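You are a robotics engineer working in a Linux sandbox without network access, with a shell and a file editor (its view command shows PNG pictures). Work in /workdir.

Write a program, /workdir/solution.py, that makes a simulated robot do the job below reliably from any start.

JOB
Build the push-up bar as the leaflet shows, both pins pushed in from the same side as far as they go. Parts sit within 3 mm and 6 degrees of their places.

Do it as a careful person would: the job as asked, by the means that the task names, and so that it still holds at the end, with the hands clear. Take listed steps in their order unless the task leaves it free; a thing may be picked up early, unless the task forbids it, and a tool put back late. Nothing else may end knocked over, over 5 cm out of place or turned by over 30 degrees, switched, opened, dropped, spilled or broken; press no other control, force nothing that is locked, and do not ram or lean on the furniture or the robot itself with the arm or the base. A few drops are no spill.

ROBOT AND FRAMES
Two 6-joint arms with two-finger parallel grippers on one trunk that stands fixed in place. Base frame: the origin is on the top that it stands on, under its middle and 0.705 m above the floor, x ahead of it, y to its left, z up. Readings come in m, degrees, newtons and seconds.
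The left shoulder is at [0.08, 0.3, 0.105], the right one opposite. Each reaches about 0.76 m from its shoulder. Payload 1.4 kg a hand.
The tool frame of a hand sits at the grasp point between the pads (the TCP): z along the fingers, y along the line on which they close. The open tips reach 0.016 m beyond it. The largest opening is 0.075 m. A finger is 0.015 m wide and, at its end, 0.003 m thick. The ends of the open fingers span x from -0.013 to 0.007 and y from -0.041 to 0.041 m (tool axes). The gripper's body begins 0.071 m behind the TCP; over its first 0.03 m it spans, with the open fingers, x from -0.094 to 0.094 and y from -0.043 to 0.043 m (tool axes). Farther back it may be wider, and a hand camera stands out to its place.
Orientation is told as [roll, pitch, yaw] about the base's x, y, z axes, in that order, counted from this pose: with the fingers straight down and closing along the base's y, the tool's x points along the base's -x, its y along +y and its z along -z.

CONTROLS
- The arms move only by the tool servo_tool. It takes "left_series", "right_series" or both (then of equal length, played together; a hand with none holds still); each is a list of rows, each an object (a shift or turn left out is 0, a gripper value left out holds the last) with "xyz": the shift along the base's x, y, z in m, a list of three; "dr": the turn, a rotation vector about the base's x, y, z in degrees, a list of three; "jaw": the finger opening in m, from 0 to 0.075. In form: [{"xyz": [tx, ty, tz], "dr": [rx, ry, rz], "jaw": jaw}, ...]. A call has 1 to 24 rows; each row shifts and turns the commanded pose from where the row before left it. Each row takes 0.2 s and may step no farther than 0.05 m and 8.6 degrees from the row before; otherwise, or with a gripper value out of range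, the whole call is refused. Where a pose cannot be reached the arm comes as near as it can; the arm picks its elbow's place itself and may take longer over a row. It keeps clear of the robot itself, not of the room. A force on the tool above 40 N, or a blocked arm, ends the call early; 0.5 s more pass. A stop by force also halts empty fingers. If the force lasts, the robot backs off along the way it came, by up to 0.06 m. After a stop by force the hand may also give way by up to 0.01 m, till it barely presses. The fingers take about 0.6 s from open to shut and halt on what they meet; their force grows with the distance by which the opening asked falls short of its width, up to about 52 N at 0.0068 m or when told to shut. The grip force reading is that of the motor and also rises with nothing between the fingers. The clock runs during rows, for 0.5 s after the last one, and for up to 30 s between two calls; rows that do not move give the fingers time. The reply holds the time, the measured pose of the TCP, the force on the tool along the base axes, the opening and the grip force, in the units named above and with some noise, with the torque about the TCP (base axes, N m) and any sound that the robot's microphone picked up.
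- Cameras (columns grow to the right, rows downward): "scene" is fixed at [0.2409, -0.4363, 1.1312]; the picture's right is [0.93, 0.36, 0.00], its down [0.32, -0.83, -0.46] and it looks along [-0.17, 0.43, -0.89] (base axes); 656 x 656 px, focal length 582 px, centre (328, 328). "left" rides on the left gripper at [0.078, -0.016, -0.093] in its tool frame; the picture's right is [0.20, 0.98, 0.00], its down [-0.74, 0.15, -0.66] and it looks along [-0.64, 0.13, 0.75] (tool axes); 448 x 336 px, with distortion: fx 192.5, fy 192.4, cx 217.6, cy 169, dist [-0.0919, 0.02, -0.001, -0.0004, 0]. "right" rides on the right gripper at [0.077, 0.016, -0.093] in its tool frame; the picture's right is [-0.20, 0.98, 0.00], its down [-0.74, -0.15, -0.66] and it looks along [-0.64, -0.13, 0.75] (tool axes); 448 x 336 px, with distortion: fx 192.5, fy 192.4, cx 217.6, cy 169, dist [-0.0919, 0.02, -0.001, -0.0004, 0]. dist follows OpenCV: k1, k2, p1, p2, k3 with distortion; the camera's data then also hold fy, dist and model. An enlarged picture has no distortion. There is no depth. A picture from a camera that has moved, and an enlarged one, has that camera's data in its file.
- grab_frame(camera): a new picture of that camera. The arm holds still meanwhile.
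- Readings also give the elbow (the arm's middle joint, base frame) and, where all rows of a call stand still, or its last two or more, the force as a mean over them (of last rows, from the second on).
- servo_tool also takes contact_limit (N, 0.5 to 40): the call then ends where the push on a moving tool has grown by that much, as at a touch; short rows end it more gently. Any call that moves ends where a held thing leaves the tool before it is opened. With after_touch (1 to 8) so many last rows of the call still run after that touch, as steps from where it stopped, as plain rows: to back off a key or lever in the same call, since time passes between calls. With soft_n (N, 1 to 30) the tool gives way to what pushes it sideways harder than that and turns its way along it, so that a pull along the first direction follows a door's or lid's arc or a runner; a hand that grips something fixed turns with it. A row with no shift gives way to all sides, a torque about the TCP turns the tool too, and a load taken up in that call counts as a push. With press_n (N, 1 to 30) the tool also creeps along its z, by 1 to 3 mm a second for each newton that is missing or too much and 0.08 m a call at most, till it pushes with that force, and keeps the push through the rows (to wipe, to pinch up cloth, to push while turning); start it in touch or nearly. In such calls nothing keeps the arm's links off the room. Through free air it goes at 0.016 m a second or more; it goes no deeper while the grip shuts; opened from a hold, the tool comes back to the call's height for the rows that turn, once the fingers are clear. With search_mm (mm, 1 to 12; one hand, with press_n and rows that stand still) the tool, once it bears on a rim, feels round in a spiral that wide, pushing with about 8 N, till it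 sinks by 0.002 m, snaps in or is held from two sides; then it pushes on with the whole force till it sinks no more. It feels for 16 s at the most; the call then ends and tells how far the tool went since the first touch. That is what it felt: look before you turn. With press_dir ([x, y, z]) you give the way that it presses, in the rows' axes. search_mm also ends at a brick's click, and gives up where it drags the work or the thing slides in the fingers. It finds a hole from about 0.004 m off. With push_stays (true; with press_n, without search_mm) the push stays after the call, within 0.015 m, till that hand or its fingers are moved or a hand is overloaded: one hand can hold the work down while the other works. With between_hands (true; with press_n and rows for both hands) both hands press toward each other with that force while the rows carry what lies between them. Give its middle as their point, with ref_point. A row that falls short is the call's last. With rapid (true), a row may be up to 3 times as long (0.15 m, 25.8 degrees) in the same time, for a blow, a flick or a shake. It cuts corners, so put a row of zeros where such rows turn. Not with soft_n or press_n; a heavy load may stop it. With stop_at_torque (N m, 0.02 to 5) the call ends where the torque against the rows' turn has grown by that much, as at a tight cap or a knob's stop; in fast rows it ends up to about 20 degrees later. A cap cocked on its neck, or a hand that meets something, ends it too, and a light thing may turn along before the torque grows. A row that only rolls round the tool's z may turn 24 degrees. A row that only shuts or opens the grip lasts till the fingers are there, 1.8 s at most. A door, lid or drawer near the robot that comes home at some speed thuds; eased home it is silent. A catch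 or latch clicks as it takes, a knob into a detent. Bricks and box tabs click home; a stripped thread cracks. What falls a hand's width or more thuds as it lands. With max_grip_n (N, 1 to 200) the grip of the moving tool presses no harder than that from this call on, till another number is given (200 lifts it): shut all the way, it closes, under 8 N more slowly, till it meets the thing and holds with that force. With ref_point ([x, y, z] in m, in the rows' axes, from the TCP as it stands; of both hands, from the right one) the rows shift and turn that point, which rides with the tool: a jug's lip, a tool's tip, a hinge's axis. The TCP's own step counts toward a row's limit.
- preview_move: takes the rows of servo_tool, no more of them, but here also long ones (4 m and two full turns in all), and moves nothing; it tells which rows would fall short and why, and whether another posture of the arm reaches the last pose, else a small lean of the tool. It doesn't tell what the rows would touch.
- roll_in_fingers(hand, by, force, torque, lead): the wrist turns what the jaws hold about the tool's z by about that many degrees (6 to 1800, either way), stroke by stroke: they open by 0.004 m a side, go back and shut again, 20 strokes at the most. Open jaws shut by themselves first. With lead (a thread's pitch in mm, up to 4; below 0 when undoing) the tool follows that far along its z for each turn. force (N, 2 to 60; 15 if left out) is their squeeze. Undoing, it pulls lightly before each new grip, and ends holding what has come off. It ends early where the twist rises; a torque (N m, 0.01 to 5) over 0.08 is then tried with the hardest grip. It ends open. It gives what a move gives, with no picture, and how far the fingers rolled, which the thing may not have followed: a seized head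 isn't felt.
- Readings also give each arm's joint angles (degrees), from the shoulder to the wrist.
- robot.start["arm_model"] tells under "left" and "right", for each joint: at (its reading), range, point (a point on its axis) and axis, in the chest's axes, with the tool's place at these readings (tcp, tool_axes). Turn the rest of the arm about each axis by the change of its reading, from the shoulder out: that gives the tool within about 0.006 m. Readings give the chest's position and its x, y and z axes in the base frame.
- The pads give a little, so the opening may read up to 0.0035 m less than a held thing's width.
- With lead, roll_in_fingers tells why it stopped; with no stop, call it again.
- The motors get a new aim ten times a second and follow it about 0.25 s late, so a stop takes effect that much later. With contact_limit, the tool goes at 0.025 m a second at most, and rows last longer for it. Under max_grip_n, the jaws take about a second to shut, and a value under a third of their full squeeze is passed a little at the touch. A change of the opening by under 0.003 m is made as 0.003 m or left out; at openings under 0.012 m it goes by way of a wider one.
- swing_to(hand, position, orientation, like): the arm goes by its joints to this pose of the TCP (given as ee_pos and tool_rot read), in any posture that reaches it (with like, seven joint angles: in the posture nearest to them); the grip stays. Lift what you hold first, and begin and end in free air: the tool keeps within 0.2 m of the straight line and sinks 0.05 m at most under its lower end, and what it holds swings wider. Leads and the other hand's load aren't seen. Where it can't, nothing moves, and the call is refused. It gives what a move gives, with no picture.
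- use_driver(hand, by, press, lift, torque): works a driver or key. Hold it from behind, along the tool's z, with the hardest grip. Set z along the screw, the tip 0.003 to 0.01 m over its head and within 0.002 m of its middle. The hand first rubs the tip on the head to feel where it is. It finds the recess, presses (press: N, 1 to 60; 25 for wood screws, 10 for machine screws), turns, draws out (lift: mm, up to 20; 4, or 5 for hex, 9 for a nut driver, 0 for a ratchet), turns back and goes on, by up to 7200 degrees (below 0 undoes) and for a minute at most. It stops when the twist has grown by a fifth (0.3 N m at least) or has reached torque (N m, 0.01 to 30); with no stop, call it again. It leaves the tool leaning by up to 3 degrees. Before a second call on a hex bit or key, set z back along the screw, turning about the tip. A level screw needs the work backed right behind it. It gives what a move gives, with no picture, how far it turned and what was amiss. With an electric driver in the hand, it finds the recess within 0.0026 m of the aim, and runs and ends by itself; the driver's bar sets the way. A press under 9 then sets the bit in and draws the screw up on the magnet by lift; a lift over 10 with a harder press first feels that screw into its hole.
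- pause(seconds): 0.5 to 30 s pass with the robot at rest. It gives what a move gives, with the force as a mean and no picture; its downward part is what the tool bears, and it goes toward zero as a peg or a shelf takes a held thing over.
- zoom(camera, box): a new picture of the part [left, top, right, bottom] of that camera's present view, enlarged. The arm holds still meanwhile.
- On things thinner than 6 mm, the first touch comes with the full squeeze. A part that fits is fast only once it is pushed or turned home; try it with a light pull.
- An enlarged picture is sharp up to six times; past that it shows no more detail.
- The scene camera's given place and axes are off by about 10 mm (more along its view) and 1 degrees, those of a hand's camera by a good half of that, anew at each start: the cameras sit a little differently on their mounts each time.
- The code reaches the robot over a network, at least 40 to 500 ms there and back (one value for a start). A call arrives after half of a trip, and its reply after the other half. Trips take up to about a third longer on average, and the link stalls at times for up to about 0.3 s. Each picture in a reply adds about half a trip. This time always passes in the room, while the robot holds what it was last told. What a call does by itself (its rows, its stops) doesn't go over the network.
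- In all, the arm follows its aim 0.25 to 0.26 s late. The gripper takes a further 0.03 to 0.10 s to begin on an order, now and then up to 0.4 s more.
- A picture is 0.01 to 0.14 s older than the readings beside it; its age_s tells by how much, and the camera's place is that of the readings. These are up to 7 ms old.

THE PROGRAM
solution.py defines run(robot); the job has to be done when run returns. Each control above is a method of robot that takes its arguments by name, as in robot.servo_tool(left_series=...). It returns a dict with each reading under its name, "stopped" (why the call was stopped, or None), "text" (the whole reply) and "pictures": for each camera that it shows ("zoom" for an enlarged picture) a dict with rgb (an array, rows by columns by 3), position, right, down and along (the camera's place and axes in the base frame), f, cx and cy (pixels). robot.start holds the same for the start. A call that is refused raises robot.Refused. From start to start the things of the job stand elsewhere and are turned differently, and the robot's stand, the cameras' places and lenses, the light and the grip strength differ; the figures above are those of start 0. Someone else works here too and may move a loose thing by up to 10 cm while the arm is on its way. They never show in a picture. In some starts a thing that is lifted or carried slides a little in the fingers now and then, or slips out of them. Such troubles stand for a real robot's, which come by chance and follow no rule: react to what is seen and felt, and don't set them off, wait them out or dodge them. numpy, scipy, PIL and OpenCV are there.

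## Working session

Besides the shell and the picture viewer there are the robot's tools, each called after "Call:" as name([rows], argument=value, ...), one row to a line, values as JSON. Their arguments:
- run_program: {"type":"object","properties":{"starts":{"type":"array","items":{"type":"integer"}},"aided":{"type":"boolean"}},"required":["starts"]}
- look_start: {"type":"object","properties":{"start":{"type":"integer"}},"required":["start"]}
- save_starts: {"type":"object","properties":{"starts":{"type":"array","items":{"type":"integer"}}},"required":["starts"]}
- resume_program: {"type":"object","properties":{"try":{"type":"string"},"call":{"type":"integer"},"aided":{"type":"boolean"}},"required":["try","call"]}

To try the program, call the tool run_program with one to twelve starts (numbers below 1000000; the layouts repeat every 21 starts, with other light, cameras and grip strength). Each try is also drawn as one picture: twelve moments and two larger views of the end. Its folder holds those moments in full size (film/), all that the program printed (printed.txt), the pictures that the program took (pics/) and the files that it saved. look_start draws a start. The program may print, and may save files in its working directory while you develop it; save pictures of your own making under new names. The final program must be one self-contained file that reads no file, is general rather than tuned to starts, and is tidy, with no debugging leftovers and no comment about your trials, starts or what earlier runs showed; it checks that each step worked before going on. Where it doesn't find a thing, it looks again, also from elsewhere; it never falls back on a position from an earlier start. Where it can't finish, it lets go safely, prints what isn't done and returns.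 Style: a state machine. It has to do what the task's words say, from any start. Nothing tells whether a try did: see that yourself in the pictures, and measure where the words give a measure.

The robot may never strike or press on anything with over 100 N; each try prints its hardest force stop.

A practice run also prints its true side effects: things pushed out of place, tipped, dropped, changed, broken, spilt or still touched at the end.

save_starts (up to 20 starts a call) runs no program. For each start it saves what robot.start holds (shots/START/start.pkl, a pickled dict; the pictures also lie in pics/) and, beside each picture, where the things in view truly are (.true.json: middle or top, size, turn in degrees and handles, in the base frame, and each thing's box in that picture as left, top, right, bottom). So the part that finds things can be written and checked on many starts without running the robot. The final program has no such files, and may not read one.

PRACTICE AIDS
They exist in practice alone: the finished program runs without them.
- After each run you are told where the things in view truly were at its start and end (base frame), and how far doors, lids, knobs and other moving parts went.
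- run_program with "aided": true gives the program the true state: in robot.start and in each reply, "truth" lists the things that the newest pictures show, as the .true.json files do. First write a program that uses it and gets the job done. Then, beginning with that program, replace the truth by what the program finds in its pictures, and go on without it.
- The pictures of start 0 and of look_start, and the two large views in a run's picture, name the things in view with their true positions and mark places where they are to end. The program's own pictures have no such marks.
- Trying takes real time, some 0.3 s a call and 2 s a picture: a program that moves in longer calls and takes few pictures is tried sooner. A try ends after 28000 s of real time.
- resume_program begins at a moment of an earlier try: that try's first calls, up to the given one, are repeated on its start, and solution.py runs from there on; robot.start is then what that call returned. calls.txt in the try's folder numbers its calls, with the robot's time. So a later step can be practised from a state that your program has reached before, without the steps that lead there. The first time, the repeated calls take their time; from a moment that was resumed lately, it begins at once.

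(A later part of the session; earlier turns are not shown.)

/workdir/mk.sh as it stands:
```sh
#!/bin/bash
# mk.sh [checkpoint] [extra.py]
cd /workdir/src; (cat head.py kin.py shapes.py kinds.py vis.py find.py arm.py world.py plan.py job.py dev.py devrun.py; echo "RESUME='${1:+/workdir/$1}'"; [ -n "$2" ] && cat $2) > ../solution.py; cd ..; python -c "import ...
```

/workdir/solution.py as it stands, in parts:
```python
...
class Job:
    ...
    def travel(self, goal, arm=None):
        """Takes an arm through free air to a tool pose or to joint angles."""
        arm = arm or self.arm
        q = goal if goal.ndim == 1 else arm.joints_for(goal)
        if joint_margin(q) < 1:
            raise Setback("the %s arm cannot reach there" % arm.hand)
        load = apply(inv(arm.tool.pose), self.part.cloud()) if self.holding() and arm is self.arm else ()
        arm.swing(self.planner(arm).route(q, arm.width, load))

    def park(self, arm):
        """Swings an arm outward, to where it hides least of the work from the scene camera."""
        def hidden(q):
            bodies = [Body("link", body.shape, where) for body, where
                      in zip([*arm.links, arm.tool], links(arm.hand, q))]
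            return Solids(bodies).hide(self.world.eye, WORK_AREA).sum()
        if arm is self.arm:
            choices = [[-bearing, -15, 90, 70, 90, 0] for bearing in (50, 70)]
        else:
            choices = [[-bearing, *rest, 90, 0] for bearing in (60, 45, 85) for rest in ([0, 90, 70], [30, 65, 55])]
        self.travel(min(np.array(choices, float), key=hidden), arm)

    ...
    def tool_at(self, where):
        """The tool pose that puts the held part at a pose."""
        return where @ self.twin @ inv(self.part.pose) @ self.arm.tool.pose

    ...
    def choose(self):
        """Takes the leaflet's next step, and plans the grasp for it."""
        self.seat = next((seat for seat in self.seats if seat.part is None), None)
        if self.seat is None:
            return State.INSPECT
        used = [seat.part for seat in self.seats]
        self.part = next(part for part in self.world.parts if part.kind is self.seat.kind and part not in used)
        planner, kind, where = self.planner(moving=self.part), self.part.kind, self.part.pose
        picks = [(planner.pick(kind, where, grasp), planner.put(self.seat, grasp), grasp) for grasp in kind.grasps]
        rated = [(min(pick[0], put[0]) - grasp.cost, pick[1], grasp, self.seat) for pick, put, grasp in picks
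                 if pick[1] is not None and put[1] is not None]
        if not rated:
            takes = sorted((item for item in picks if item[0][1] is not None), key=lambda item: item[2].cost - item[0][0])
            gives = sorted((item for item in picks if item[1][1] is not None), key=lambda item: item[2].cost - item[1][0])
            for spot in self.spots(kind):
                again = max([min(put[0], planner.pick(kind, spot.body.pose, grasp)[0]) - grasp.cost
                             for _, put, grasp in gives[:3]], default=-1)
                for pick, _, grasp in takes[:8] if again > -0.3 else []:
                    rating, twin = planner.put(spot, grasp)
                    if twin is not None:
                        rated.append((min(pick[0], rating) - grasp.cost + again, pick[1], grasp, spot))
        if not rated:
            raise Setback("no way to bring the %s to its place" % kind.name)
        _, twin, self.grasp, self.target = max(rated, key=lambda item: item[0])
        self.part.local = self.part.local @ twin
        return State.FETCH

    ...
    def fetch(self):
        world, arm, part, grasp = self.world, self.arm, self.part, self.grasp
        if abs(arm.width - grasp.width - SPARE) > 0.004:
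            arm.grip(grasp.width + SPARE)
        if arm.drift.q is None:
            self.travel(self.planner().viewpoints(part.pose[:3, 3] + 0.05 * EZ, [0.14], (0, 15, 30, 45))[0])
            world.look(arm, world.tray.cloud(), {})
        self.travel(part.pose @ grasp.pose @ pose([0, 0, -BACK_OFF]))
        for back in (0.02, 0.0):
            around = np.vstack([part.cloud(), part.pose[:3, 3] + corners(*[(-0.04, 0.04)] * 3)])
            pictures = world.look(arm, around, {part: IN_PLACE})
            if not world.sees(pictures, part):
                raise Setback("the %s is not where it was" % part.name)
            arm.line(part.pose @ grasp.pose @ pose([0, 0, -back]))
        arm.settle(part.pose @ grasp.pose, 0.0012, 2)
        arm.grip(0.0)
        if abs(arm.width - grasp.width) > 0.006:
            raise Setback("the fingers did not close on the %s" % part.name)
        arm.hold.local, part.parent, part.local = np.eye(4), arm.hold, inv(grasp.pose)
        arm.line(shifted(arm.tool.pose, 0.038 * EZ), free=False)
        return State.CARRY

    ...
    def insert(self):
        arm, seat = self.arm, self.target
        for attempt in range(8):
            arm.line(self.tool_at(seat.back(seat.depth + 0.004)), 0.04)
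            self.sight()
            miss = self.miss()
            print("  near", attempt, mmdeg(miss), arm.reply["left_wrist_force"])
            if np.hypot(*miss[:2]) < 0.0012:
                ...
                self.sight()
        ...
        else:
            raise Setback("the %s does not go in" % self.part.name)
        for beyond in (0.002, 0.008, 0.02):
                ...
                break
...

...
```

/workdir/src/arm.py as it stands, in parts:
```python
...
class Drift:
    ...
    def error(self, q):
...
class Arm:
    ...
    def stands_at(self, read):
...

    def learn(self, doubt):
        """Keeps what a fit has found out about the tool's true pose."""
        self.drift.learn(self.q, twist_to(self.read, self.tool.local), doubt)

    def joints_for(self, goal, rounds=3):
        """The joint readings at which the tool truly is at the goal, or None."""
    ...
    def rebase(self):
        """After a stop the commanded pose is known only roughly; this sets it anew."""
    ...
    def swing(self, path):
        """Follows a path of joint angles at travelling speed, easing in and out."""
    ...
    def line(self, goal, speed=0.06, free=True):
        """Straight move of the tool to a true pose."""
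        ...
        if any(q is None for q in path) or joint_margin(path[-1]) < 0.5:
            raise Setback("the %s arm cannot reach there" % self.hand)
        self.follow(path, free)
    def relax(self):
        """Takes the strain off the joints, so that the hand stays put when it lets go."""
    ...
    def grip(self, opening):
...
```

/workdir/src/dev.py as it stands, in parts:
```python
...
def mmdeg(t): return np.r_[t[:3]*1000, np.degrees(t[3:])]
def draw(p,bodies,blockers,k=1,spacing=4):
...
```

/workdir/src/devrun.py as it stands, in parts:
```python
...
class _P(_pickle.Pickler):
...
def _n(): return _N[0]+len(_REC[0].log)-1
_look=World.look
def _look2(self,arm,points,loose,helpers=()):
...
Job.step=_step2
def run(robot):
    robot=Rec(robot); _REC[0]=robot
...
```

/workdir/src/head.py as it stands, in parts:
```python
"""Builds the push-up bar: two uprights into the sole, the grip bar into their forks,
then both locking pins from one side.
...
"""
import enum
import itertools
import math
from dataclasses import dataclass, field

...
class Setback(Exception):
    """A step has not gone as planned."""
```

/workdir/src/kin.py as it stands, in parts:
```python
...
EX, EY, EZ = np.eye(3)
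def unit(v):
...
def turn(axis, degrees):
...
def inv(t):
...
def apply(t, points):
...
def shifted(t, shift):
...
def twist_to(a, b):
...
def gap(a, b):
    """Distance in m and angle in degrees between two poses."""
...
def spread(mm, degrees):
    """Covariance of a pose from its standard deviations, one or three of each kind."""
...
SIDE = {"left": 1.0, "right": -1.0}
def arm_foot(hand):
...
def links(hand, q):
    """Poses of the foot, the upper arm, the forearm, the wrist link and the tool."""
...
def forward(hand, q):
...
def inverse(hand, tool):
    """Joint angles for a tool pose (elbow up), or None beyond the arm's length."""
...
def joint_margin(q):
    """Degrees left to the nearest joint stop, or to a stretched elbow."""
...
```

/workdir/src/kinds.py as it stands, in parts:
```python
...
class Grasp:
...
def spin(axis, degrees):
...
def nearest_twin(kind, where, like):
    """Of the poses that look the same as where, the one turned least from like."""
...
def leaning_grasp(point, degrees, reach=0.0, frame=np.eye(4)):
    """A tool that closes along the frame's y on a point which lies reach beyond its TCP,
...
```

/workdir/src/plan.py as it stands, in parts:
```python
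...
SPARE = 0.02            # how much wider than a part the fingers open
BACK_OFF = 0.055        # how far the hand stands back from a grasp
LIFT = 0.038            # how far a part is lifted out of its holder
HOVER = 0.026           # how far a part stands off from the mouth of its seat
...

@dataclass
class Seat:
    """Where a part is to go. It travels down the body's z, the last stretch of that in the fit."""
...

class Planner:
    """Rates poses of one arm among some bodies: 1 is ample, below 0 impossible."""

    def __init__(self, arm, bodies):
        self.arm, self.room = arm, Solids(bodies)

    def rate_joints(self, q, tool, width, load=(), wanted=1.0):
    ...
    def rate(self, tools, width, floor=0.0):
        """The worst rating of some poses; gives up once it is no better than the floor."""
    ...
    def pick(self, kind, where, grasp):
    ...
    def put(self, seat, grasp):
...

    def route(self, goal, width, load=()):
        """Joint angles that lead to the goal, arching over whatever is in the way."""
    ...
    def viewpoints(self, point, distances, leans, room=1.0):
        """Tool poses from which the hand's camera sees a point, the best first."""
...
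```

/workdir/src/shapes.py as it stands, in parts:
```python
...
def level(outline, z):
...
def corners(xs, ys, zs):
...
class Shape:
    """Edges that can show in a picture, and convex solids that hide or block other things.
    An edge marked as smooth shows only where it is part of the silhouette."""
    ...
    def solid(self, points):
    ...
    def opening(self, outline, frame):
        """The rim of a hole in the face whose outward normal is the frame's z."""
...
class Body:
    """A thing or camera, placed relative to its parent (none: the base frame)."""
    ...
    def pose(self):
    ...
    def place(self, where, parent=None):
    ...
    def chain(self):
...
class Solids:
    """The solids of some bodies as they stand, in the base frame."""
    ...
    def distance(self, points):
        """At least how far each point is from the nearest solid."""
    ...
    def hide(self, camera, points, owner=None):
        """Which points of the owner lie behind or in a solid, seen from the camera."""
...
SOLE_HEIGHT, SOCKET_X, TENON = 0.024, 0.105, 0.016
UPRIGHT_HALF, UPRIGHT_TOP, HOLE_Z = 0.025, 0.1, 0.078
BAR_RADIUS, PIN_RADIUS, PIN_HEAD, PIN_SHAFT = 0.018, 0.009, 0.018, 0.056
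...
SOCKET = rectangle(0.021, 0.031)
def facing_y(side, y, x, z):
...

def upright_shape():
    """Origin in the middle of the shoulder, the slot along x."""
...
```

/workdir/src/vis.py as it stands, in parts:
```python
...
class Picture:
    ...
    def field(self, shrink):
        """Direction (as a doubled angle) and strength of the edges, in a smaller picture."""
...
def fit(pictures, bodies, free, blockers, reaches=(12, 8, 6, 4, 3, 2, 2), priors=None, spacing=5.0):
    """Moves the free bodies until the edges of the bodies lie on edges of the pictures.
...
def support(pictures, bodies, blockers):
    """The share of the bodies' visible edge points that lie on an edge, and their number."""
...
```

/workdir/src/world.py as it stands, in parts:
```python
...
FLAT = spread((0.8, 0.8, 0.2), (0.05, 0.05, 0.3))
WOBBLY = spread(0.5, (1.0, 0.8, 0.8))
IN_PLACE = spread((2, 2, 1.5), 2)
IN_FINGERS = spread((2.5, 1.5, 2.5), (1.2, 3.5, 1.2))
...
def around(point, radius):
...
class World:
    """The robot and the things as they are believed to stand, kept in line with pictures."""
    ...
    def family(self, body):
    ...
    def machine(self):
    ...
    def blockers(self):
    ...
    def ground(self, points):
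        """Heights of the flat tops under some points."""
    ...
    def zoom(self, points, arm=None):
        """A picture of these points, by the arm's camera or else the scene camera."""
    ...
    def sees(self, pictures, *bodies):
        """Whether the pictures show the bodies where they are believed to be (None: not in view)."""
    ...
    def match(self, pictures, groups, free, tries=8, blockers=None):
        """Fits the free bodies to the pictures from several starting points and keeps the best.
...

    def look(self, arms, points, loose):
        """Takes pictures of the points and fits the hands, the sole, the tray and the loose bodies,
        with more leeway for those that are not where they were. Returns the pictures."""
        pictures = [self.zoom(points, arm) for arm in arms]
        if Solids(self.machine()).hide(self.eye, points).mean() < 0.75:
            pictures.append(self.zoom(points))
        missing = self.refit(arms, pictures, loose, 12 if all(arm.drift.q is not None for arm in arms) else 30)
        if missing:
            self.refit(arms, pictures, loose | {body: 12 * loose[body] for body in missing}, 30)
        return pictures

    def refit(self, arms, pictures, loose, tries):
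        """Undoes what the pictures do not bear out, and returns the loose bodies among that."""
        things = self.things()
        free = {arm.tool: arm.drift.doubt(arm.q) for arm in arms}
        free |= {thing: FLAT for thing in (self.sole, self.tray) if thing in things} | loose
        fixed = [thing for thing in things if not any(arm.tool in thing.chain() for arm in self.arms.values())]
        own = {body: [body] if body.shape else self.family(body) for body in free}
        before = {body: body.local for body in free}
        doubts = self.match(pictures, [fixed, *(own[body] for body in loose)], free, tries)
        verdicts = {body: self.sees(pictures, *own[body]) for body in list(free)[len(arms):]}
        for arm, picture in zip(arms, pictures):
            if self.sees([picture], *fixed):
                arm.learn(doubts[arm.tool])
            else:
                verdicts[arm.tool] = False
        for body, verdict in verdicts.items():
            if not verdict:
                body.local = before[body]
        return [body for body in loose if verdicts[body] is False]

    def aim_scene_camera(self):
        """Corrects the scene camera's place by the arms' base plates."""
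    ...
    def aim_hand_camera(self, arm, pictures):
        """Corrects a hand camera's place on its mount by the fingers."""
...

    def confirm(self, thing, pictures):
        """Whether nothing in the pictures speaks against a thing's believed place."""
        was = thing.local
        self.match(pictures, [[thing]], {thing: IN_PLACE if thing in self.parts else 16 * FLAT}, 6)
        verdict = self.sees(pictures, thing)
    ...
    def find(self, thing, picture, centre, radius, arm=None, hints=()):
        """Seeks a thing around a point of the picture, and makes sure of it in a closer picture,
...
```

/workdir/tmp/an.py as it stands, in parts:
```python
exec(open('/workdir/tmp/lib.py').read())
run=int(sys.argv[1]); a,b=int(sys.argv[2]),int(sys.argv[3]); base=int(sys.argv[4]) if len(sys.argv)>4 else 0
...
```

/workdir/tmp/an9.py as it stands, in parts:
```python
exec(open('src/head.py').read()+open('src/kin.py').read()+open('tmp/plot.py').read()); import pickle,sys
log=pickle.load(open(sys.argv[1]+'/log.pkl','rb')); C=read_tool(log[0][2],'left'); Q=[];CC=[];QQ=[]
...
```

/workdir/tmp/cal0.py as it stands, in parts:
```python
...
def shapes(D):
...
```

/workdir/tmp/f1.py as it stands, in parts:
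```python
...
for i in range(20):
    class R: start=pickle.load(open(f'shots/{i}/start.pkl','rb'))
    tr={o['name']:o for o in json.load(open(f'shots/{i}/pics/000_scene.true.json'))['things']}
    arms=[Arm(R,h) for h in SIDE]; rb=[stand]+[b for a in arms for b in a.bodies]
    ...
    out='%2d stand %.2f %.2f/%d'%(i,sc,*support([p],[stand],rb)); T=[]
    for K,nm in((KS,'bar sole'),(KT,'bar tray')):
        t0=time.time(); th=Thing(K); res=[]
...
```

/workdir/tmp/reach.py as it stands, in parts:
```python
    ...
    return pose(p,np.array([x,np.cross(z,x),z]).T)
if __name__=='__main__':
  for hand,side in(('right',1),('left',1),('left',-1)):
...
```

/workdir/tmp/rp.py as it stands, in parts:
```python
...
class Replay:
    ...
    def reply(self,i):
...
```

```bash
cd /workdir && python - <<'E'
import re
def sub(path, old, new, n=1):
    s=open(path).read(); assert s.count(old)>=1,(path,old); open(path,'w').write(s.replace(old,new) if n==0 else s.replace(old,new,n))
sub('src/head.py','from dataclasses import dataclass, field','from dataclasses import dataclass, field, replace')
sub('src/shapes.py','''def upright_shape():''','''def socket_shape():
    return Shape().opening(SOCKET, np.eye(4)).solid(np.vstack([level(SOCKET, z) for z in (-TENON, 0)]))


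def upright_shape():''')
# world: verdicts
s=open('src/world.py').read()
a=s.index('    def look(self'); b=s.index('    def aim_scene_camera')
s=s[:a]+'''    def look(self, arms, points, loose):
        """Takes pictures of the points and fits the hands, the sole, the tray and the loose bodies,
        with more leeway for those that are not where they were. Returns what could not be fitted."""
        pictures = [self.zoom(points, arm) for arm in arms]
        if Solids(self.machine()).hide(self.eye, points).mean() < 0.75:
            pictures.append(self.zoom(points))
        missing = self.refit(arms, pictures, loose, 12 if all(arm.drift.q is not None for arm in arms) else 30)
        if missing:
            missing = self.refit(arms, pictures, {body: doubt * (12 if body in missing else 1)
                                                  for body, doubt in loose.items()}, 30)
        return missing

    def refit(self, arms, pictures, loose, tries):
        """Undoes what the pictures do not bear out, and returns the hands and loose bodies among that."""
        things, tools = self.things(), [arm.tool for arm in arms]
        free = {arm.tool: arm.drift.doubt(arm.q) for arm in arms}
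        free |= {thing: FLAT for thing in (self.sole, self.tray) if thing in things} | loose
        fixed = [thing for thing in things if not any(arm.tool in thing.chain() for arm in self.arms.values())]
        own = {body: [body] if body in things else self.family(body) or [body] for body in free}
        before = {body: body.local for body in free}
        doubts = self.match(pictures, [fixed, *(own[body] for body in loose)], free, tries)
        verdicts = {body: self.sees(pictures, *own[body]) for body in free if body not in tools}
        for arm, picture in zip(arms, pictures):
            verdicts[arm.tool] = self.sees([picture], *fixed)
            if verdicts[arm.tool]:
                arm.learn(doubts[arm.tool])
        for body, verdict in verdicts.items():
            if not verdict:
                body.local = before[body]
        return [body for body in (*tools, *loose) if verdicts[body] is False]

'''+s[b:]
open('src/world.py','w').write(s)

s=open('src/plan.py').read()
a=s.index('@dataclass\nclass Seat'); b=s.index('class Planner')
s=s[:a]+'''@dataclass(eq=False)
class Seat:
    """Where a part is to go. It travels down the body's z, the last stretch of that in the fit."""
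    name: str
    kind: Kind
    body: Body
    depth: float = 0.0                              # the length of the fit
    span: float = 0.0                               # half the part's extent along x, where it enters
    snug: float = 0.0015                            # the gap that may be left
    marks: list = field(default_factory=list)       # the sockets on which the seat depends
    lying: np.ndarray = field(default_factory=lambda: np.eye(4))     # the part's pose in the body
    part: Thing = None

    def back(self, distance):
        """The part's pose that far short of home."""
        return self.body.pose @ pose(distance * EZ) @ self.lying

    def offset(self, part):
        """How far a part is short of home, its leading end to the side, and how it is turned."""
        home = self.back(0)
        where = nearest_twin(self.kind, part.pose, home)
        ends = corners((-self.span, self.span), [0], [-self.depth])
        misses = apply(inv(self.body.pose) @ where @ inv(self.lying), ends) - ends
        turned = gap(home, where)[1]
        if not self.span:
            turned = math.degrees(math.acos(min(1.0, home[:3, 2] @ where[:3, 2])))
        return misses[:, 2].max(), np.hypot(*misses[:, :2].T).max(), turned

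    def is_entered_by(self, part):
        short, aside, turned = self.offset(part)
        return -0.004 < short < self.depth - 0.004 and aside < 0.005 and turned < 8

    def is_filled_by(self, part):
        short, aside, turned = self.offset(part)
        return -0.003 < short < self.snug + 0.0005 and aside < 0.004 and turned < 5

    def take(self, part):
        part.parent, part.local = self.body, self.lying


@dataclass
class Plan:
    rating: float
    planner: "Planner"
    grasp: Grasp
    twin: np.ndarray        # of the part, as it is picked
    target: Seat = None


'''+s[b:]
s=s.replace('''    def __init__(self, arm, bodies):
        self.arm, self.room = arm, Solids(bodies)
''','''    def __init__(self, arm, bodies, handicap=0.0):
        self.arm, self.room, self.handicap = arm, Solids(bodies), handicap
''')
s=s.replace('''    def route(self, goal''','''    def options(self, kind, judge):
        """A plan for each grasp that the judge lets pass, the best first."""
        plans = [Plan(rating - grasp.cost - self.handicap, self, grasp, twin)
                 for grasp in kind.grasps for rating, twin in [judge(grasp)] if twin is not None]
        return sorted(plans, key=lambda plan: -plan.rating)

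    def takes(self, part):
        return self.options(part.kind, lambda grasp: self.pick(part.kind, part.pose, grasp))

    def gives(self, seat):
        return self.options(seat.kind, lambda grasp: self.put(seat, grasp))

    def route(self, goal''')
s+='''

def best_of(plans, rate):
    """Of plans sorted by rating, the best once a further pose is rated too (None if none passes)."""
    best = None
    for plan in plans:
        if best and plan.rating <= best.rating:
            break
        rating, twin = rate(plan)
        rating = min(plan.rating, rating - plan.grasp.cost - plan.planner.handicap)
        if twin is not None and (best is None or rating > best.rating):
            best = replace(plan, rating=rating)
    return best


def plan_to(target, takes):
    """The best of the ways to take a part that also bring it to the target."""
    plan = best_of(takes, lambda take: take.planner.put(target, take.grasp))
    return plan and replace(plan, target=target)


def plan_by_way_of(places, takes, gives):
    """The best way to lay a part down so that it can be gripped anew in one of the given ways.
    Each place is a list of spots; later places are tried only while no good way is known."""
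    best = None
    for spots in places:
        for spot in spots:
            again = best_of(gives[:12], lambda give: give.planner.pick(spot.kind, spot.back(0), give.grasp))
            plan = plan_to(spot, takes[:20]) if again or not gives else None
            if plan:
                plan.rating = min(plan.rating, again.rating if again else 1.0)
                best = plan if best is None or plan.rating > best.rating else best
        if best and best.rating > -0.1:
            break
    return best
'''
open('src/plan.py','w').write(s)
E
cat > src/job.py <<'E'


# ------------------------------------------------------------ state machine

class State(enum.Enum):
    WAKE = enum.auto()          # lift the hands and check how the cameras sit
    SURVEY = enum.auto()        # find everything, and note which seats are filled
    CHOOSE = enum.auto()        # take the leaflet's next step and plan a grasp
    FETCH = enum.auto()         # grip the part and lift it
    CARRY = enum.auto()         # bring it before its seat, or over a spot to lay it on
    ENTER = enum.auto()         # line it up and start it into the seat
    PUSH = enum.auto()          # push it home
    LAY = enum.auto()           # lay it down, to grip it anew
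    RELEASE = enum.auto()       # let go, and see that it stays
    INSPECT = enum.auto()       # with the hands clear, check the whole work
    RECOVER = enum.auto()       # back out after a setback
    GIVE_UP = enum.auto()       # put down what is held and tell what is not done
    DONE = enum.auto()


MOST_SETBACKS = 15
WORK_AREA = corners(np.linspace(0.12, 0.55, 8), np.linspace(-0.22, 0.38, 10), (0.01, 0.1))
SEARCH_AREAS = corners((0.1, 0.28, 0.46), (-0.24, -0.06, 0.12, 0.3), [0.0])
PARKING = {"left": [[-bearing, -15, 90, 70, 90, 0] for bearing in (50, 70)],
           "right": [[-bearing, *rest, 90, 0] for bearing in (60, 45, 85)
                     for rest in ([0, 90, 70], [30, 65, 55])]}


def leaflet(world):
    """The seats, in the order in which the leaflet fills them."""
    upright, _, bar, pin, _ = (part.kind for part in world.parts)
    sockets = {name: Body("socket", socket_shape(), parent=Body("end", None, pose(x * EX), world.sole))
               for name, x in (("first", -SOCKET_X), ("second", SOCKET_X))}
    forks = Body("forks", None, pose(HOLE_Z * EZ), world.sole)
    return [*(Seat(name + " upright", upright, socket, TENON, 0.01, marks=[socket])
              for name, socket in sockets.items()),
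            Seat("grip bar", bar, forks, UPRIGHT_TOP - HOLE_Z + BAR_RADIUS, SOCKET_X, marks=[*sockets.values()]),
            *(Seat(name + " pin", pin, Body("hole", None, facing_y(-1, UPRIGHT_HALF, 0, HOLE_Z), socket),
                   PIN_SHAFT, snug=0.001, marks=[socket]) for name, socket in sockets.items())]


class Job:
    def __init__(self, robot):
        self.robot, self.world = robot, World(robot)
        self.arm, self.helper = self.world.arms["left"], self.world.arms["right"]
        self.seats = leaflet(self.world)
        self.pin_seats = self.seats[-2:]
        self.keep_out = []          # room that belongs to other things
        self.lookers = [self.arm]   # the arms whose cameras are on the work
        self.part = self.grasp = self.target = None
        self.way_out = None         # a tool pose to which the arm can back out in a straight line
        self.setbacks = []

    def run(self, state=State.WAKE):
        while state is not State.DONE:
            try:
                state = self.step(state)
            except (Setback, self.robot.Refused, ValueError) as trouble:
                self.setbacks.append(trouble)
                state = State.RECOVER if len(self.setbacks) <= MOST_SETBACKS else State.GIVE_UP

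    def step(self, state):
        return getattr(self, state.name.lower())()

    # ---- moving

    def holding(self):
        return self.part is not None and self.part.parent is self.arm.hold

    def planner(self, arm, leave_out=(), handicap=0.0):
        bodies = [body for body in self.world.blockers()
                  if body not in (*arm.bodies, *leave_out) and body.parent is not arm.hold]
        return Planner(arm, bodies + self.keep_out, handicap)

    def travel(self, arm, goal):
        """Takes an arm through free air to a tool pose or to joint angles."""
        q = goal if goal.ndim == 1 else arm.joints_for(goal)
        if joint_margin(q) < 1:
            raise Setback("the %s arm cannot reach there" % arm.hand)
        load = apply(inv(arm.tool.pose), self.part.cloud()) if self.holding() and arm is self.arm else ()
        arm.swing(self.planner(arm).route(q, arm.width, load))

    def park(self, arm):
        """Swings an arm outward, to where it hides least of the work from the scene camera."""
        def hidden(q):
            bodies = [Body("link", body.shape, where)
                      for body, where in zip([*arm.links, arm.tool], links(arm.hand, q))]
            return Solids(bodies).hide(self.world.eye, WORK_AREA).sum()

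        goal = min(np.array(PARKING[arm.hand], float), key=hidden)
        if np.abs(goal - arm.q).max() > 5:
            self.travel(arm, goal)
        self.lookers = [self.arm]

    def bring(self, distance, speed=0.06):
        """Takes the held part in a straight line to that distance from its target."""
        self.arm.line(self.tool_at(self.target.back(distance)), speed, free=distance > self.target.depth)

    def tool_at(self, where):
        """The tool pose that puts the held part at a pose."""
        return where @ inv(self.part.pose) @ self.arm.tool.pose

    def held_grasp(self):
        return Grasp(inv(self.part.pose) @ self.arm.tool.pose, self.grasp.width, 0.0)

    def hover(self):
        """Takes the held part through free air to just before its target."""
        twin = self.planner(self.arm).put(self.target, self.held_grasp())[1]
        if twin is None:
            raise Setback("the place for the %s is out of reach" % self.part.name)
        self.part.local = self.part.local @ inv(twin)
        goal = self.tool_at(self.target.back(self.target.depth + HOVER))
        self.travel(self.arm, goal)
        self.way_out = goal

    def let_go(self):
        arm = self.arm
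        arm.relax()
        arm.grip(self.grasp.width + SPARE)
        self.part.place(self.part.pose)
        self.way_out = arm.tool.pose @ pose(-BACK_OFF * EZ)
        self.back_out()

    def back_out(self):
        goal, self.way_out = self.way_out, None
        if goal is not None:
            self.arm.line(goal, free=False)

    # ---- looking

    def expect(self, points, loose):
        """Looks at the work; whatever is loose has to be about where it is believed to be."""
        missing = self.world.look(self.lookers, points, loose)
        if any(body in loose or body is self.arm.tool for body in missing):
            raise Setback("not seen as expected: " + ", ".join(body.name for body in missing))

    def marks(self):
        """The target's sockets, set straight, with the leeway that they and the sole have."""
        for mark in self.target.marks:
            mark.local = np.eye(4)
        return {mark: WOBBLY for mark in self.target.marks} | {self.world.sole: FLAT for _ in self.target.marks}

    def sight(self):
        """Looks at the held part and at its target. Returns how the part stands to that."""
        part, target = self.part, self.target
        if abs(self.arm.width - self.grasp.width) > 0.007:
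            raise Setback("the %s has slipped from the fingers" % part.name)
        mouth = apply(target.back(target.depth), np.vstack(part.shape.hulls))
        ends = apply(target.body.pose, corners((-target.span, target.span), [0], [0]))
        points = np.vstack([part.cloud(), mouth, *(around(end, 0.03) for end in ends)])
        self.expect(points, {self.arm.hold: IN_FINGERS} | self.marks())
        return target.offset(part)

    def take_bearings(self, arm, views, point):
        """Tries some viewpoints until the arm's camera has shown how its hand truly stands."""
        for view in views[:24:8]:
            self.travel(arm, view)
            if not self.world.look([arm], around(point, 0.12), {}) and arm.drift.q is not None:
                return True
        return False

    def watch(self):
        """Sets the helper's camera where it sees the mouth of the seat from the side."""
        world, helper, frame = self.world, self.helper, self.target.body.pose
        points = apply(frame, np.outer(np.linspace(0.002, 0.05, 5), EZ))
        solids = Solids([body for body in world.blockers() if body not in (*helper.bodies, self.part)])

        def cost(tool):
            camera = Body("camera", local=tool @ helper.camera.local)
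            sight = camera.pose[:3, 3] - frame[:3, 3]
            return (2 * abs(unit(sight) @ frame[:3, 2] - 0.5) + abs(unit(sight)[2] - 0.3)
                    + 2 * np.linalg.norm(sight) + 3 * solids.hide(camera, points).mean())

        views = self.planner(helper).viewpoints(points[2], (0.2, 0.28, 0.36, 0.44), (60, 45, 75, 30), 12)
        if self.take_bearings(helper, sorted(views, key=cost), frame[:3, 3]):
            self.lookers = [self.arm, helper]

    def searches(self, thing, overview):
        """Pictures in which to seek a thing, each with the centre and radius of its area and
        its arm: first the scene camera's, then those of the hands, from near its last place on."""
        world, last = self.world, thing.pose[:3, 3] * [1, 1, 0]
        areas = sorted([last, *SEARCH_AREAS], key=lambda centre: np.linalg.norm(centre - last))
        if thing not in world.parts:
            yield overview, WORK_AREA.mean(0), 0.42, None
        for centre in areas[:len(areas) if thing in world.parts else 0]:
            yield world.zoom(around(centre, 0.16) * [1, 1, 0.3]), centre, 0.14, None
        for centre in areas:
            arm = world.arms["left" if centre[1] > 0 else "right"]
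            views = self.planner(arm).viewpoints(centre, (0.22, 0.3), (15, 30, 45, 0), 12)
            if views:
                self.park(self.helper if arm is self.arm else self.arm)
                self.take_bearings(arm, views[:1], centre)
                yield world.zoom(around(centre, 0.3) * [1, 1, 0], arm), centre, 0.16, arm

    def seek(self, thing, overview):
        """Finds a thing that is not where it was. Returns a close picture of it."""
        hints = [seat.back(0) for seat in self.seats if seat.kind is thing.kind]
        hints += [thing.pose] if thing in self.world.known else []
        self.world.known.discard(thing)
        for picture, centre, radius, arm in self.searches(thing, overview):
            closer = self.world.find(thing, picture, centre, radius, arm, hints)
            if closer:
                return closer
        raise Setback("the %s is nowhere to be seen" % thing.name)

    def take_stock(self):
        """With the hands out of the way, makes sure of every thing's place and of the seats."""
        world = self.world
        self.park(self.helper)
        self.park(self.arm)
        overview = world.overview()
        for seat in self.seats:
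            for mark in seat.marks:
                mark.local = np.eye(4)
        moved = [thing for thing in (world.sole, world.tray) if not world.confirm(thing)]
        closer = [self.seek(thing, overview) for thing in moved]
        if moved:
            world.level([overview, *closer], {} if self.keep_out else {world.eye: spread((6, 6, 10), 0.6)})
        if not self.keep_out:
            self.map_table()
        loose = [part for part in world.parts if part.parent is not self.arm.hold]
        for part in [part for part in loose if not world.confirm(part)]:
            self.seek(part, overview)
        for seat in self.seats:
            seat.part = next((part for part in loose if part.kind is seat.kind and seat.is_filled_by(part)), None)
            if seat.part:
                seat.take(seat.part)

    def map_table(self):
        """Turns the sole's x toward the tray, and leaves the room beyond the tray to other things."""
        sole, tray = self.world.sole, self.world.tray
        if sole.pose[:3, 0] @ (tray.pose - sole.pose)[:3, 3] < 0:
            sole.local = sole.local @ spin(EZ, 180)
        beyond = Shape().solid(corners((0.17, 0.6), (0.0, 0.6), (0, 0.22)))
        beyond.solid(corners((0.03, 0.6), (0.2, 0.6), (0, 0.2)))
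        self.keep_out = [Body("other things", beyond, tray.pose)]

    # ---- planning

    def planners(self, part):
        """A planner for each arm, with the other one parked; a change of arms counts against a plan."""
        return [self.planner(self.arm, [part, *self.helper.bodies]),
                self.planner(self.helper, [part, *self.arm.bodies], 0.3)]

    def places(self, kind, room):
        """Free places to lay a part on, the tray first, each as a list of spots at various turns.
        They lie between things that stand on the table, so there is table under them."""
        world = self.world
        standing = [world.sole.cloud(), world.tray.cloud(), np.array([arm_foot(hand) for hand in SIDE])]
        table = ConvexHull(np.vstack(standing)[:, :2]).equations
        grid = corners(np.arange(0.12, 0.6, 0.06), np.arange(-0.3, 0.4, 0.06), [0.0])
        grid = grid[(grid[:, :2] @ table[:, :2].T + table[:, 2]).max(1) < -0.02]
        grid = sorted(grid, key=lambda point: np.linalg.norm(point - world.sole.pose[:3, 3]))
        hull = np.vstack(kind.shape.hulls)
        cloud = np.vstack([hull, (hull + hull.mean(0)) / 2])
        for point in [*apply(world.tray.pose, [(-0.03, -0.04, 0), (0.04, -0.04, 0)]), *grid]:
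            body, spots = Body("spot", None, pose([*point[:2], world.ground(point[None])[0]])), []
            for yaw in range(0, 360, 30):
                lying = spin(EZ, yaw) @ kind.restings[0]
                lying = shifted(lying, -apply(lying, hull).mean(0) * [1, 1, 0])
                points = apply(body.pose @ lying, cloud)
                if room.distance(points + 0.002 * EZ).min() > 0 and np.ptp(world.ground(points)) == 0:
                    spots.append(Seat("spot", kind, body, lying=lying))
            yield spots

    def plan(self, part, seat):
        """How to bring a part to a seat or, with no seat given, to lay it down."""
        planners = self.planners(part)
        if self.holding():
            takes = [Plan(1.0, planners[0], self.held_grasp(), np.eye(4))]
        else:
            takes = sorted((plan for planner in planners for plan in planner.takes(part)),
                           key=lambda plan: -plan.rating)
        plan = seat and plan_to(seat, takes)
        if not plan:
            gives = sorted((plan for planner in planners for plan in planner.gives(seat)),
                           key=lambda plan: -plan.rating) if seat else []
            if takes and (gives or not seat):
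                plan = plan_by_way_of(self.places(part.kind, planners[0].room), takes, gives)
        if not plan:
            raise Setback("no way to bring the %s to its place" % part.name)
        return plan

    def choose_side(self, pin):
        """Both pins go in from one side, the one where the hands have more room."""
        def face(side):
            for seat in self.pin_seats:
                seat.body.local = facing_y(side, UPRIGHT_HALF, 0, HOLE_Z)

        def ease(side):
            face(side)
            return min(max((plan.rating for planner in self.planners(pin) for plan in planner.gives(seat)),
                           default=-9.0) for seat in self.pin_seats)

        face(-1 if ease(-1) > 0.1 else max((-1, 1), key=ease))

    # ---- states

    def wake(self):
        for arm in (self.arm, self.helper):
            arm.swing([arm.q + [0, -4, -6, -2, 0, 0], arm.q + [0, -14, -8, -4, 0, 0]])
            pictures = [self.world.zoom(arm.fingertips(), arm)]
            self.park(arm)
            pictures.append(self.world.zoom(arm.fingertips(), arm))
            self.world.aim_hand_camera(arm, pictures)
        self.world.aim_scene_camera()
        return State.SURVEY

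    def survey(self):
        self.take_stock()
        return State.CHOOSE

    def choose(self):
        seat = next((seat for seat in self.seats if seat.part is None), None)
        if seat is None:
            return State.INSPECT
        if not self.holding():
            spare = [part for part in self.world.parts
                     if part.kind is seat.kind and all(part is not other.part for other in self.seats)]
            self.part = min(spare, key=lambda part: gap(part.pose, seat.back(0))[0])
        if seat is self.pin_seats[0] and not self.pin_seats[1].part and not seat.is_entered_by(self.part):
            self.choose_side(self.part)
        plan = self.plan(self.part, seat if self.part.kind is seat.kind else None)
        if plan.planner.arm is not self.arm:
            self.arm, self.helper = self.helper, self.arm
            self.park(self.helper)
        self.part.local = self.part.local @ plan.twin
        self.grasp, self.target = plan.grasp, plan.target
        return State.CARRY if self.holding() else State.FETCH

    def fetch(self):
        arm, part, grasp = self.arm, self.part, self.grasp
        if abs(arm.width - grasp.width - SPARE) > 0.004:
            arm.grip(grasp.width + SPARE)
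        if arm.drift.q is None:
            point = part.pose[:3, 3]
            views = self.planner(arm).viewpoints(point + 0.05 * EZ, [0.14], (0, 15, 30, 45), 6)
            if not self.take_bearings(arm, views, point):
                raise Setback("the %s hand's camera shows nothing that is known" % arm.hand)
        self.travel(arm, part.pose @ grasp.pose @ pose(-BACK_OFF * EZ))
        self.way_out = arm.tool.pose
        for back in (0.02, 0.0):
            self.expect(np.vstack([part.cloud(), around(part.pose[:3, 3], 0.04)]), {part: IN_PLACE})
            arm.line(part.pose @ grasp.pose @ pose(-back * EZ))
        arm.grip(0.0)
        if abs(arm.width - grasp.width) > 0.006:
            raise Setback("the fingers did not close on the %s" % part.name)
        entered = self.target.is_entered_by(part)
        arm.hold.local, part.parent, part.local = np.eye(4), arm.hold, inv(grasp.pose)
        if entered:
            part.place(nearest_twin(part.kind, part.pose, self.target.back(0)), arm.hold)
            self.way_out = self.tool_at(self.target.back(self.target.depth + HOVER))
            return State.PUSH
        self.way_out = shifted(arm.tool.pose, LIFT * EZ)
        self.back_out()
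        return State.CARRY

    def carry(self):
        self.hover()
        if self.target in self.pin_seats:
            self.watch()
        self.sight()
        return State.ENTER if self.target in self.seats else State.LAY

    def enter(self):
        seat = self.target
        for attempt in range(8):
            if attempt == 4 and self.helper not in self.lookers:
                self.watch()
            self.bring(seat.depth + 0.004, 0.04)
            if self.sight()[1] < 0.0012 + 0.0001 * attempt:
                self.bring(seat.depth - 0.008, 0.04)
                self.sight()
                if seat.is_entered_by(self.part):
                    return State.PUSH
            self.bring(seat.depth + 0.022)
        raise Setback("the %s does not go in" % seat.name)

    def push(self):
        """In short stages, and at the end a little past home, so that the part truly bears."""
        seat, past = self.target, 0.0015
        short = seat.offset(self.part)[0]
        while past < 0.006 and seat.is_entered_by(self.part):
            aim = short - 0.014 if short > 0.018 else -past
            self.bring(aim, 0.04)
            before, short = short, self.sight()[0]
            if aim < 0 and short < seat.snug:
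                return State.RELEASE
            if aim < 0 or before - short < 0.004:
                past += 0.0015
        raise Setback("the %s does not go home" % seat.name)

    def lay(self):
        self.bring(0.008)
        self.sight()
        self.bring(-0.001, 0.03)
        return State.RELEASE

    def release(self):
        part, target = self.part, self.target
        self.let_go()
        target.take(part)
        self.expect(np.vstack([part.cloud(), around(part.pose[:3, 3], 0.04)]),
                    {part: IN_PLACE if target in self.seats else spread(3, 3)})
        if target in self.seats:
            if not target.is_filled_by(part):
                raise Setback("the %s is not home" % target.name)
            target.part = part
            target.take(part)
        self.park(self.helper)
        return State.CHOOSE

    def inspect(self):
        self.take_stock()
        if any(seat.part is None for seat in self.seats):
            raise Setback("a part has come loose")
        print("The push-up bar is built, with both pins pushed home from the same side.")
        return State.DONE

    def recover(self):
        arm = self.arm
        for each in (self.arm, self.helper):
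            if each.jolted:
                each.rebase()
        if self.holding() and abs(arm.width - self.grasp.width) > 0.007:
            self.part.place(self.part.pose)
            self.world.known.discard(self.part)
        if arm.shut and not self.holding():
            arm.grip(self.grasp.width + SPARE)
        self.back_out()
        return State.SURVEY

    def give_up(self):
        for step in (self.recover, self.set_down, lambda: self.park(self.helper), lambda: self.park(self.arm)):
            with contextlib.suppress(Setback, self.robot.Refused, ValueError):
                step()
        undone = ", ".join(seat.name for seat in self.seats if seat.part is None)
        print("Not done: %s (%s)." % (undone or "the last check", self.setbacks[-1]))
        return State.DONE

    def set_down(self):
        """Lays a held part on a free spot or, failing that, on whatever lies under it."""
        if self.holding():
            with contextlib.suppress(Setback):
                self.target = self.plan(self.part, None).target
                self.hover()
            cloud = self.part.cloud()
            drop = (cloud[:, 2] - self.world.ground(cloud)).min()
            self.arm.line(shifted(self.arm.tool.pose, -drop * EZ), free=False)
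            self.let_go()


def run(robot):
    Job(robot).run()
E
python - <<'E'
def sub(path, old, new):
    s=open(path).read(); assert s.count(old)==1,(path,old); open(path,'w').write(s.replace(old,new))
sub('/workdir/src/head.py','import enum\n','import contextlib\nimport enum\n')
sub('/workdir/src/arm.py','''    def learn(self, doubt):
        """Keeps''','''    def fingertips(self):
        return np.vstack([finger.cloud()[:24] for finger in self.fingers])

    def learn(self, doubt):
        """Keeps''')
sub('/workdir/src/world.py','''    def confirm(self, thing, pictures):
        """Whether nothing in the pictures speaks against a thing's believed place."""
        was = thing.local
''','''    def confirm(self, thing):
        """Whether a thing has a known place, and the scene camera shows nothing against it."""
        if thing not in self.things():
            return False
        was, pictures = thing.local, [self.zoom(thing.cloud())]
''')
s=open('/workdir/src/devrun.py').read()
a=s.index('_look=World.look'); b=s.index('def run(robot)')
s=s[:a]+'''def _truth(): 
    return next((r['truth'] for _,_,r in _REC[0].log[::-1] if r.get('truth')),None)
def _errs(things,limit=1.2):
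    s=''; tr=_truth()
    for t in (things if tr else []):
        c=(lambda p:(p.min(0)+p.max(0))/2)(np.vstack(t.shape.hulls)); c=apply(t.pose,c)*1000
        o=[o for o in tr if t.name in o['name']]
        if o:
            o=min(o,key=lambda o:np.linalg.norm(np.array(o['centre'])*1000-c)); e=c-np.array(o['centre'])*1000
            if np.abs(e).max()>limit: s+=' ERR%s%s'%(t.name[:3],_v(e))
    return s
def _v(a): return '('+' '.join('%.1f'%x for x in a)+')'
_refit=World.refit
def _refit2(self,arms,ps,loose,tries):
    t0=_time.process_time(); b4={b:b.local for b in [*loose,self.sole,self.tray]}; e0=[a.drift.error(a.q) for a in arms]
    out=_refit(self,arms,ps,loose,tries); bl=self.blockers(); th=self.things()
    s='   #%d'%_n()
    for p in ps: s+=' [%s'%p.camera.name[0]+''.join(' %s%.0f/%d'%(t.name[0],100*r[0],r[1]) for t in th for r in [support([p],[t],bl)] if r[1]>12)+']'
    for a,e in zip(arms,e0):
        d=mmdeg(a.drift.error(a.q)-e)
        if np.abs(d).max()>1: s+=' d%s%s'%(a.hand[0].upper(),_v(d))
    for b in b4:
        d=mmdeg(twist_to(b4[b],b.local))
        if np.abs(d).max()>1: s+=' d%s%s'%(b.name[:4],_v(d))
    s+=_errs([t for t in th if t is not self.tray and (t.parent is not self.tray or t in loose)],1.6)
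    if out: s+=' MISSING '+','.join(b.name for b in out)
    print(s,'%.0fs'%(_time.process_time()-t0))
    ims=[draw(p,th,bl) for p in ps]; H=max(i.shape[0] for i in ims)
    cv2.imwrite('look_%03d.jpg'%_n(),np.hstack([cv2.resize(i,(i.shape[1]*H//i.shape[0],H)) for i in ims]))
    return out
World.refit=_refit2
_sight=Job.sight
def _sight2(self):
    o=_sight(self); t=self.target; w=nearest_twin(t.kind,self.part.pose,t.back(0))
    print('      short %.1f aside %.1f turned %.1f'%(o[0]*1000,o[1]*1000,o[2]),_v(1000*apply(inv(t.body.pose)@w@inv(t.lying),-t.depth*EZ)[:2]),'w%.1f'%(1000*self.arm.width))
    return o
Job.sight=_sight2
_confirm=World.confirm
def _confirm2(self,t):
    b4=t.local; o=_confirm(self,t); d=mmdeg(twist_to(b4,t.local))
    if not o or np.abs(d).max()>0: print('   confirm#%d'%_n(),t.name,o,_v(d))
    return o
World.confirm=_confirm2
_find=World.find
def _find2(self,t,p,c,r,arm=None,hints=()):
    t0=_time.process_time(); o=_find(self,t,p,c,r,arm,hints)
    print('   find#%d'%_n(),t.name,p.camera.name,_v(c*1000),'->',o and _v(t.pose[:3,3]*1000)+_v(t.pose[:3,2])+' %.2f'%support([o],[t],self.blockers())[0],'%.0fs'%(_time.process_time()-t0))
    if o: cv2.imwrite('find_%03d.jpg'%_n(),draw(o,self.things(),self.blockers()))
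    return o
World.find=_find2
_step=Job.step
def _step2(self,state):
    if state.name in ('SURVEY','CHOOSE','CARRY','ENTER','RECOVER','PUSH','INSPECT'): _P(open('ck_%03d_%s.pkl'%(_n(),state.name),'wb')).dump((self,state.name))
    t0=_time.process_time()
    print('%s #%d t=%.0f'%(state.name,_n(),self.arm.reply['clock']))
    if 'before' in globals(): before(self,state)
    try: new=_step(self,state)
    except Exception as e:
        print('  SETBACK #%d'%_n(),type(e).__name__,e)
        if not isinstance(e,Setback): _tb.print_exc(file=_sys.stdout)
        if len(self.setbacks)>=DEV_SETBACKS: return State.DONE
        raise
    if state is State.CHOOSE and new is not State.INSPECT:
        T=self.part.pose@self.grasp.pose; print('  plan',self.arm.hand,self.part.name,'->',self.target.name,'z in part',_v(self.grasp.pose[:3,2]),'%.0fs'%(_time.process_time()-t0))
    if state is State.WAKE: print('  mounts',[_v(mmdeg(twist_to(a.mount,a.camera.local))) for a in self.world.arms.values()])
    if state in (State.SURVEY,State.INSPECT): print('  ',[(t.name,_v(t.pose[:3,3]*1000),round(math.degrees(math.atan2(t.pose[1,0],t.pose[0,0])),1)) for t in (self.world.sole,self.world.tray)],[bool(s.part) for s in self.seats],_errs(self.world.things()))
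    if state is State.RELEASE: print('  released',_errs([self.part],0))
    return new
Job.step=_step2
DEV_SETBACKS=5
'''+s[b:]
open('/workdir/src/devrun.py','w').write(s)
E
cat > tmp/p1.py <<'E'
exec(open('/workdir/tmp/lib.py').read())
def setup(i,shift=(0,0),dyaw=0):
    class R:
        start=pickle.load(open(f'shots/{i}/start.pkl','rb'))
        class Refused(Exception): pass
    tr={o['name']:o for o in json.load(open(f'shots/{i}/pics/000_scene.true.json'))['things']}
    j=Job(R); w=j.world
    w.sole.local=pose(np.r_[np.add(tr['bar sole']['centre'][:2],shift),.024],turn(EZ,tr['bar sole']['yaw']+dyaw)); w.tray.local=pose(tr['bar tray']['centre'][:2]+[0],turn(EZ,tr['bar tray']['yaw']))
    w.known|={w.sole,w.tray}
    for a in w.arms.values():
        a.swing=lambda path,a=a:a.stands_at(forward(a.hand,np.array(path[-1])))
        a.stands_at(forward(a.hand,np.array(PARKING[a.hand][0],float)))
    j.map_table()
    return j
def lean(g): return round(math.degrees(math.atan2(-g.pose[2,0],-g.pose[2,2])))
def simulate(j,stop=None):
    out=''
    for _ in range(12):
        try:
            if j.choose() is State.INSPECT: break
            a,p=j.arm,j.part
            pl=j.planners(p)[0]; r0=pl.pick(p.kind,p.pose,j.grasp)[0]; r,tw=pl.put(j.target,j.grasp)
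            out+=' |%s%s%s %d %.1f %.1f'%('R:' if a.hand=='right' else '',p.name[:3],'' if j.target in j.seats else '*',lean(j.grasp),r0,r)
            a.width=j.grasp.width+SPARE
            j.travel(a,p.pose@j.grasp.pose@pose(-BACK_OFF*EZ)); a.stands_at(p.pose@j.grasp.pose); p.place(p.pose,a.hold); a.width=j.grasp.width
            a.stands_at(shifted(a.tool.pose,LIFT*EZ)); j.hover()
            if j.target in j.pin_seats:
                j.take_bearings=lambda arm,views,point: bool(views) and not j.travel(arm,views[0])
                j.watch()
                if len(j.lookers)<2: out+=' NOWATCH'
                if j.target.body.local[1,3]>0: out+=' +side'
            a.stands_at(j.tool_at(j.target.back(0))@pose(-BACK_OFF*EZ)); j.target.take(p); a.width=j.grasp.width+SPARE
            if j.target in j.seats: j.target.part=p
            j.park(j.helper)
            if stop and stop(j): break
        except Setback as e: out+=' FAIL %s'%e; break
    return out
if __name__=='__main__':
  for i in map(int,sys.argv[1:]):
    j=setup(i); t0=time.time()
    print('%2d'%i+simulate(j),'%.0fs'%(time.time()-t0),flush=True)
E
./mk.sh && (python tmp/p1.py 0 1 2 3 4 5 6 7 8 9 > tmp/o1 2>&1 & python tmp/p1.py 10 11 12 13 14 15 16 17 18 19 > tmp/o2 2>&1; wait; cat tmp/o1 tmp/o2)
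```

```text
 0 |upr 27 1.0 1.0 |upr 27 1.0 1.0 |gri 36 1.0 1.0 |pin* -52 1.0 0.7 |pin 90 1.0 0.8 NOWATCH |pin* 60 1.0 1.0 |pin 97 1.0 0.8 6s
 1 |upr 27 1.0 1.0 |upr 18 1.0 1.0 |gri 24 1.0 1.0 |pin* 60 1.0 1.0 |pin 90 1.0 0.9 |pin* -52 1.0 0.7 |pin 97 0.8 0.9 7s
 2 |upr 27 1.0 1.0 |upr 27 1.0 1.0 |gri 24 1.0 1.0 |pin* 60 1.0 1.0 |pin 90 1.0 0.9 |pin* -52 1.0 0.7 |pin 97 0.8 0.9 7s
 3 |upr 27 1.0 1.0 |upr 27 1.0 1.0 FAIL no way to bring the grip bar to its place 4s
 4 |upr 27 1.0 1.0 |upr 27 1.0 1.0 |gri 24 1.0 0.8 |pin* 60 1.0 1.0 |pin 90 0.9 0.8 NOWATCH |pin* -52 1.0 0.7 |pin 97 0.6 0.5 6s
 5 |upr 27 1.0 1.0 |upr 27 1.0 1.0 |R:gri 36 1.0 1.0 |pin* 60 1.0 1.0 |pin 97 1.0 0.7 NOWATCH |pin* 60 1.0 1.0 |pin 104 1.0 0.7 8s
 6 |upr 27 0.9 1.0 |upr 27 1.0 1.0 |gri 24 1.0 1.0 |R:pin 60 1.0 0.9 |pin* 60 1.0 1.0 |pin 104 1.0 0.7 5s
 7 |upr 27 1.0 1.0 |upr 27 1.0 1.0 |gri 24 1.0 1.0 |pin* 60 1.0 1.0 |pin 97 1.0 0.9 NOWATCH |pin* 60 1.0 1.0 |pin 97 1.0 0.9 6s
 8 |upr 9 1.0 1.0 |upr 27 1.0 1.0 |gri 24 1.0 0.6 |pin* 60 1.0 0.9 |pin 97 0.3 0.6 NOWATCH |pin* -52 1.0 0.7 |pin 90 0.9 0.8 6s
 9 |upr 27 1.0 1.0 |upr 27 1.0 1.0 |gri 24 1.0 1.0 |pin* 60 1.0 1.0 |pin 97 1.0 0.9 NOWATCH |pin* 60 1.0 1.0 |pin 97 1.0 0.9 6s
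10 |upr 27 1.0 1.0 |upr 27 1.0 1.0 |gri 24 1.0 0.8 |pin* 60 1.0 1.0 |pin 90 1.0 0.9 NOWATCH |pin* -52 1.0 0.7 |pin 97 0.9 0.7 7s
11 |upr 27 1.0 1.0 |upr 27 1.0 1.0 |gri 24 1.0 0.3 |pin* 60 1.0 1.0 |pin 97 1.0 0.9 NOWATCH |pin* 60 1.0 1.0 |pin 104 0.8 0.7 7s
12 |upr 27 1.0 1.0 |upr 27 1.0 1.0 |gri 24 1.0 1.0 |pin* 60 1.0 1.0 |pin 97 1.0 0.9 NOWATCH |pin* 60 1.0 1.0 |pin 90 1.0 0.9 7s
13 |upr 27 1.0 1.0 |upr 27 1.0 1.0 |gri 24 1.0 1.0 |pin* 60 1.0 1.0 |pin 97 1.0 0.9 NOWATCH |pin* 60 1.0 1.0 |pin 90 1.0 0.9 6s
14 |upr 18 1.0 1.0 |upr 27 1.0 1.0 |gri 24 1.0 0.4 |pin* 60 1.0 0.6 |pin 97 0.7 0.5 NOWATCH |pin* -52 1.0 0.7 |pin 97 1.0 0.9 7s
15 |upr 27 1.0 1.0 |upr 27 1.0 1.0 |gri 24 1.0 1.0 |R:pin 60 1.0 0.3 |pin* 60 1.0 1.0 |pin 97 1.0 0.8 5s
16 |upr 27 1.0 1.0 |upr 27 1.0 1.0 FAIL no way to bring the grip bar to its place 4s
17 |upr 27 1.0 1.0 |upr 27 1.0 1.0 |R:gri 36 1.0 1.0 |pin* 60 1.0 1.0 |pin 104 1.0 0.6 NOWATCH |pin* 60 1.0 1.0 |R:pin -60 0.8 0.8 7s
18 |upr 27 1.0 1.0 |upr 27 1.0 1.0 |R:gri 36 1.0 0.7 |pin* 60 1.0 1.0 |pin 97 1.0 0.7 NOWATCH |pin* 60 1.0 1.0 |pin 104 1.0 0.7 NOWATCH 7s
19 |upr 27 1.0 1.0 |upr 27 1.0 1.0 FAIL no way to bring the grip bar to its place 4s
```

```bash
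cd /workdir && cat > tmp/p2.py <<'E'
import sys; A=sys.argv[1:]; __name__='x'
exec(open('/workdir/tmp/p1.py').read())
for i in map(int,A):
    j=setup(i); simulate(j,lambda j:j.seats[1].part); w=j.world; bar=w.parts[2]; seat=j.seats[2]
    yaw=lambda t:round(math.degrees(math.atan2(t.pose[1,0],t.pose[0,0])))
    print(i,'sole',w.sole.pose[:2,3],yaw(w.sole),'tray',w.tray.pose[:2,3],yaw(w.tray))
    for pl in j.planners(bar):
        def d(p):
            g=p.grasp.pose; z=g[:3,2]; return '(l%d r%d x%d %.1f)'%(round(math.degrees(math.asin(z[0]))),round(math.degrees(math.atan2(z[1],-z[2]))),1000*(g[0,3]+.003*z[0]),p.rating+p.grasp.cost)
        t,g=pl.takes(bar),pl.gives(seat)
        print('  ',pl.arm.hand,'takes',len(t),' '.join(map(d,t[:5])),'\n        gives',len(g),' '.join(map(d,g[:7])))
    for tw in bar.kind.twins[::2]:
        for l in (0,24,48): print('     ',l,inverse('left',seat.back(0)@tw@leaning_grasp((0,0,0),l)),end='')
        print()
E
python tmp/p2.py 3 16 19 5
```

```text
Traceback (most recent call last):
  File "/workdir/tmp/p2.py", line 2, in <module>
    exec(open('/workdir/tmp/p1.py').read())
    ~~~~^^^^^^^^^^^^^^^^^^^^^^^^^^^^^^^^^^^
  File "<string>", line 1, in <module>
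  File "<string>", line 3, in <module>
  File "<string>", line 1267, in <module>
AttributeError: 'NoneType' object has no attribute '__dict__'. Did you mean: '__dir__'?
```

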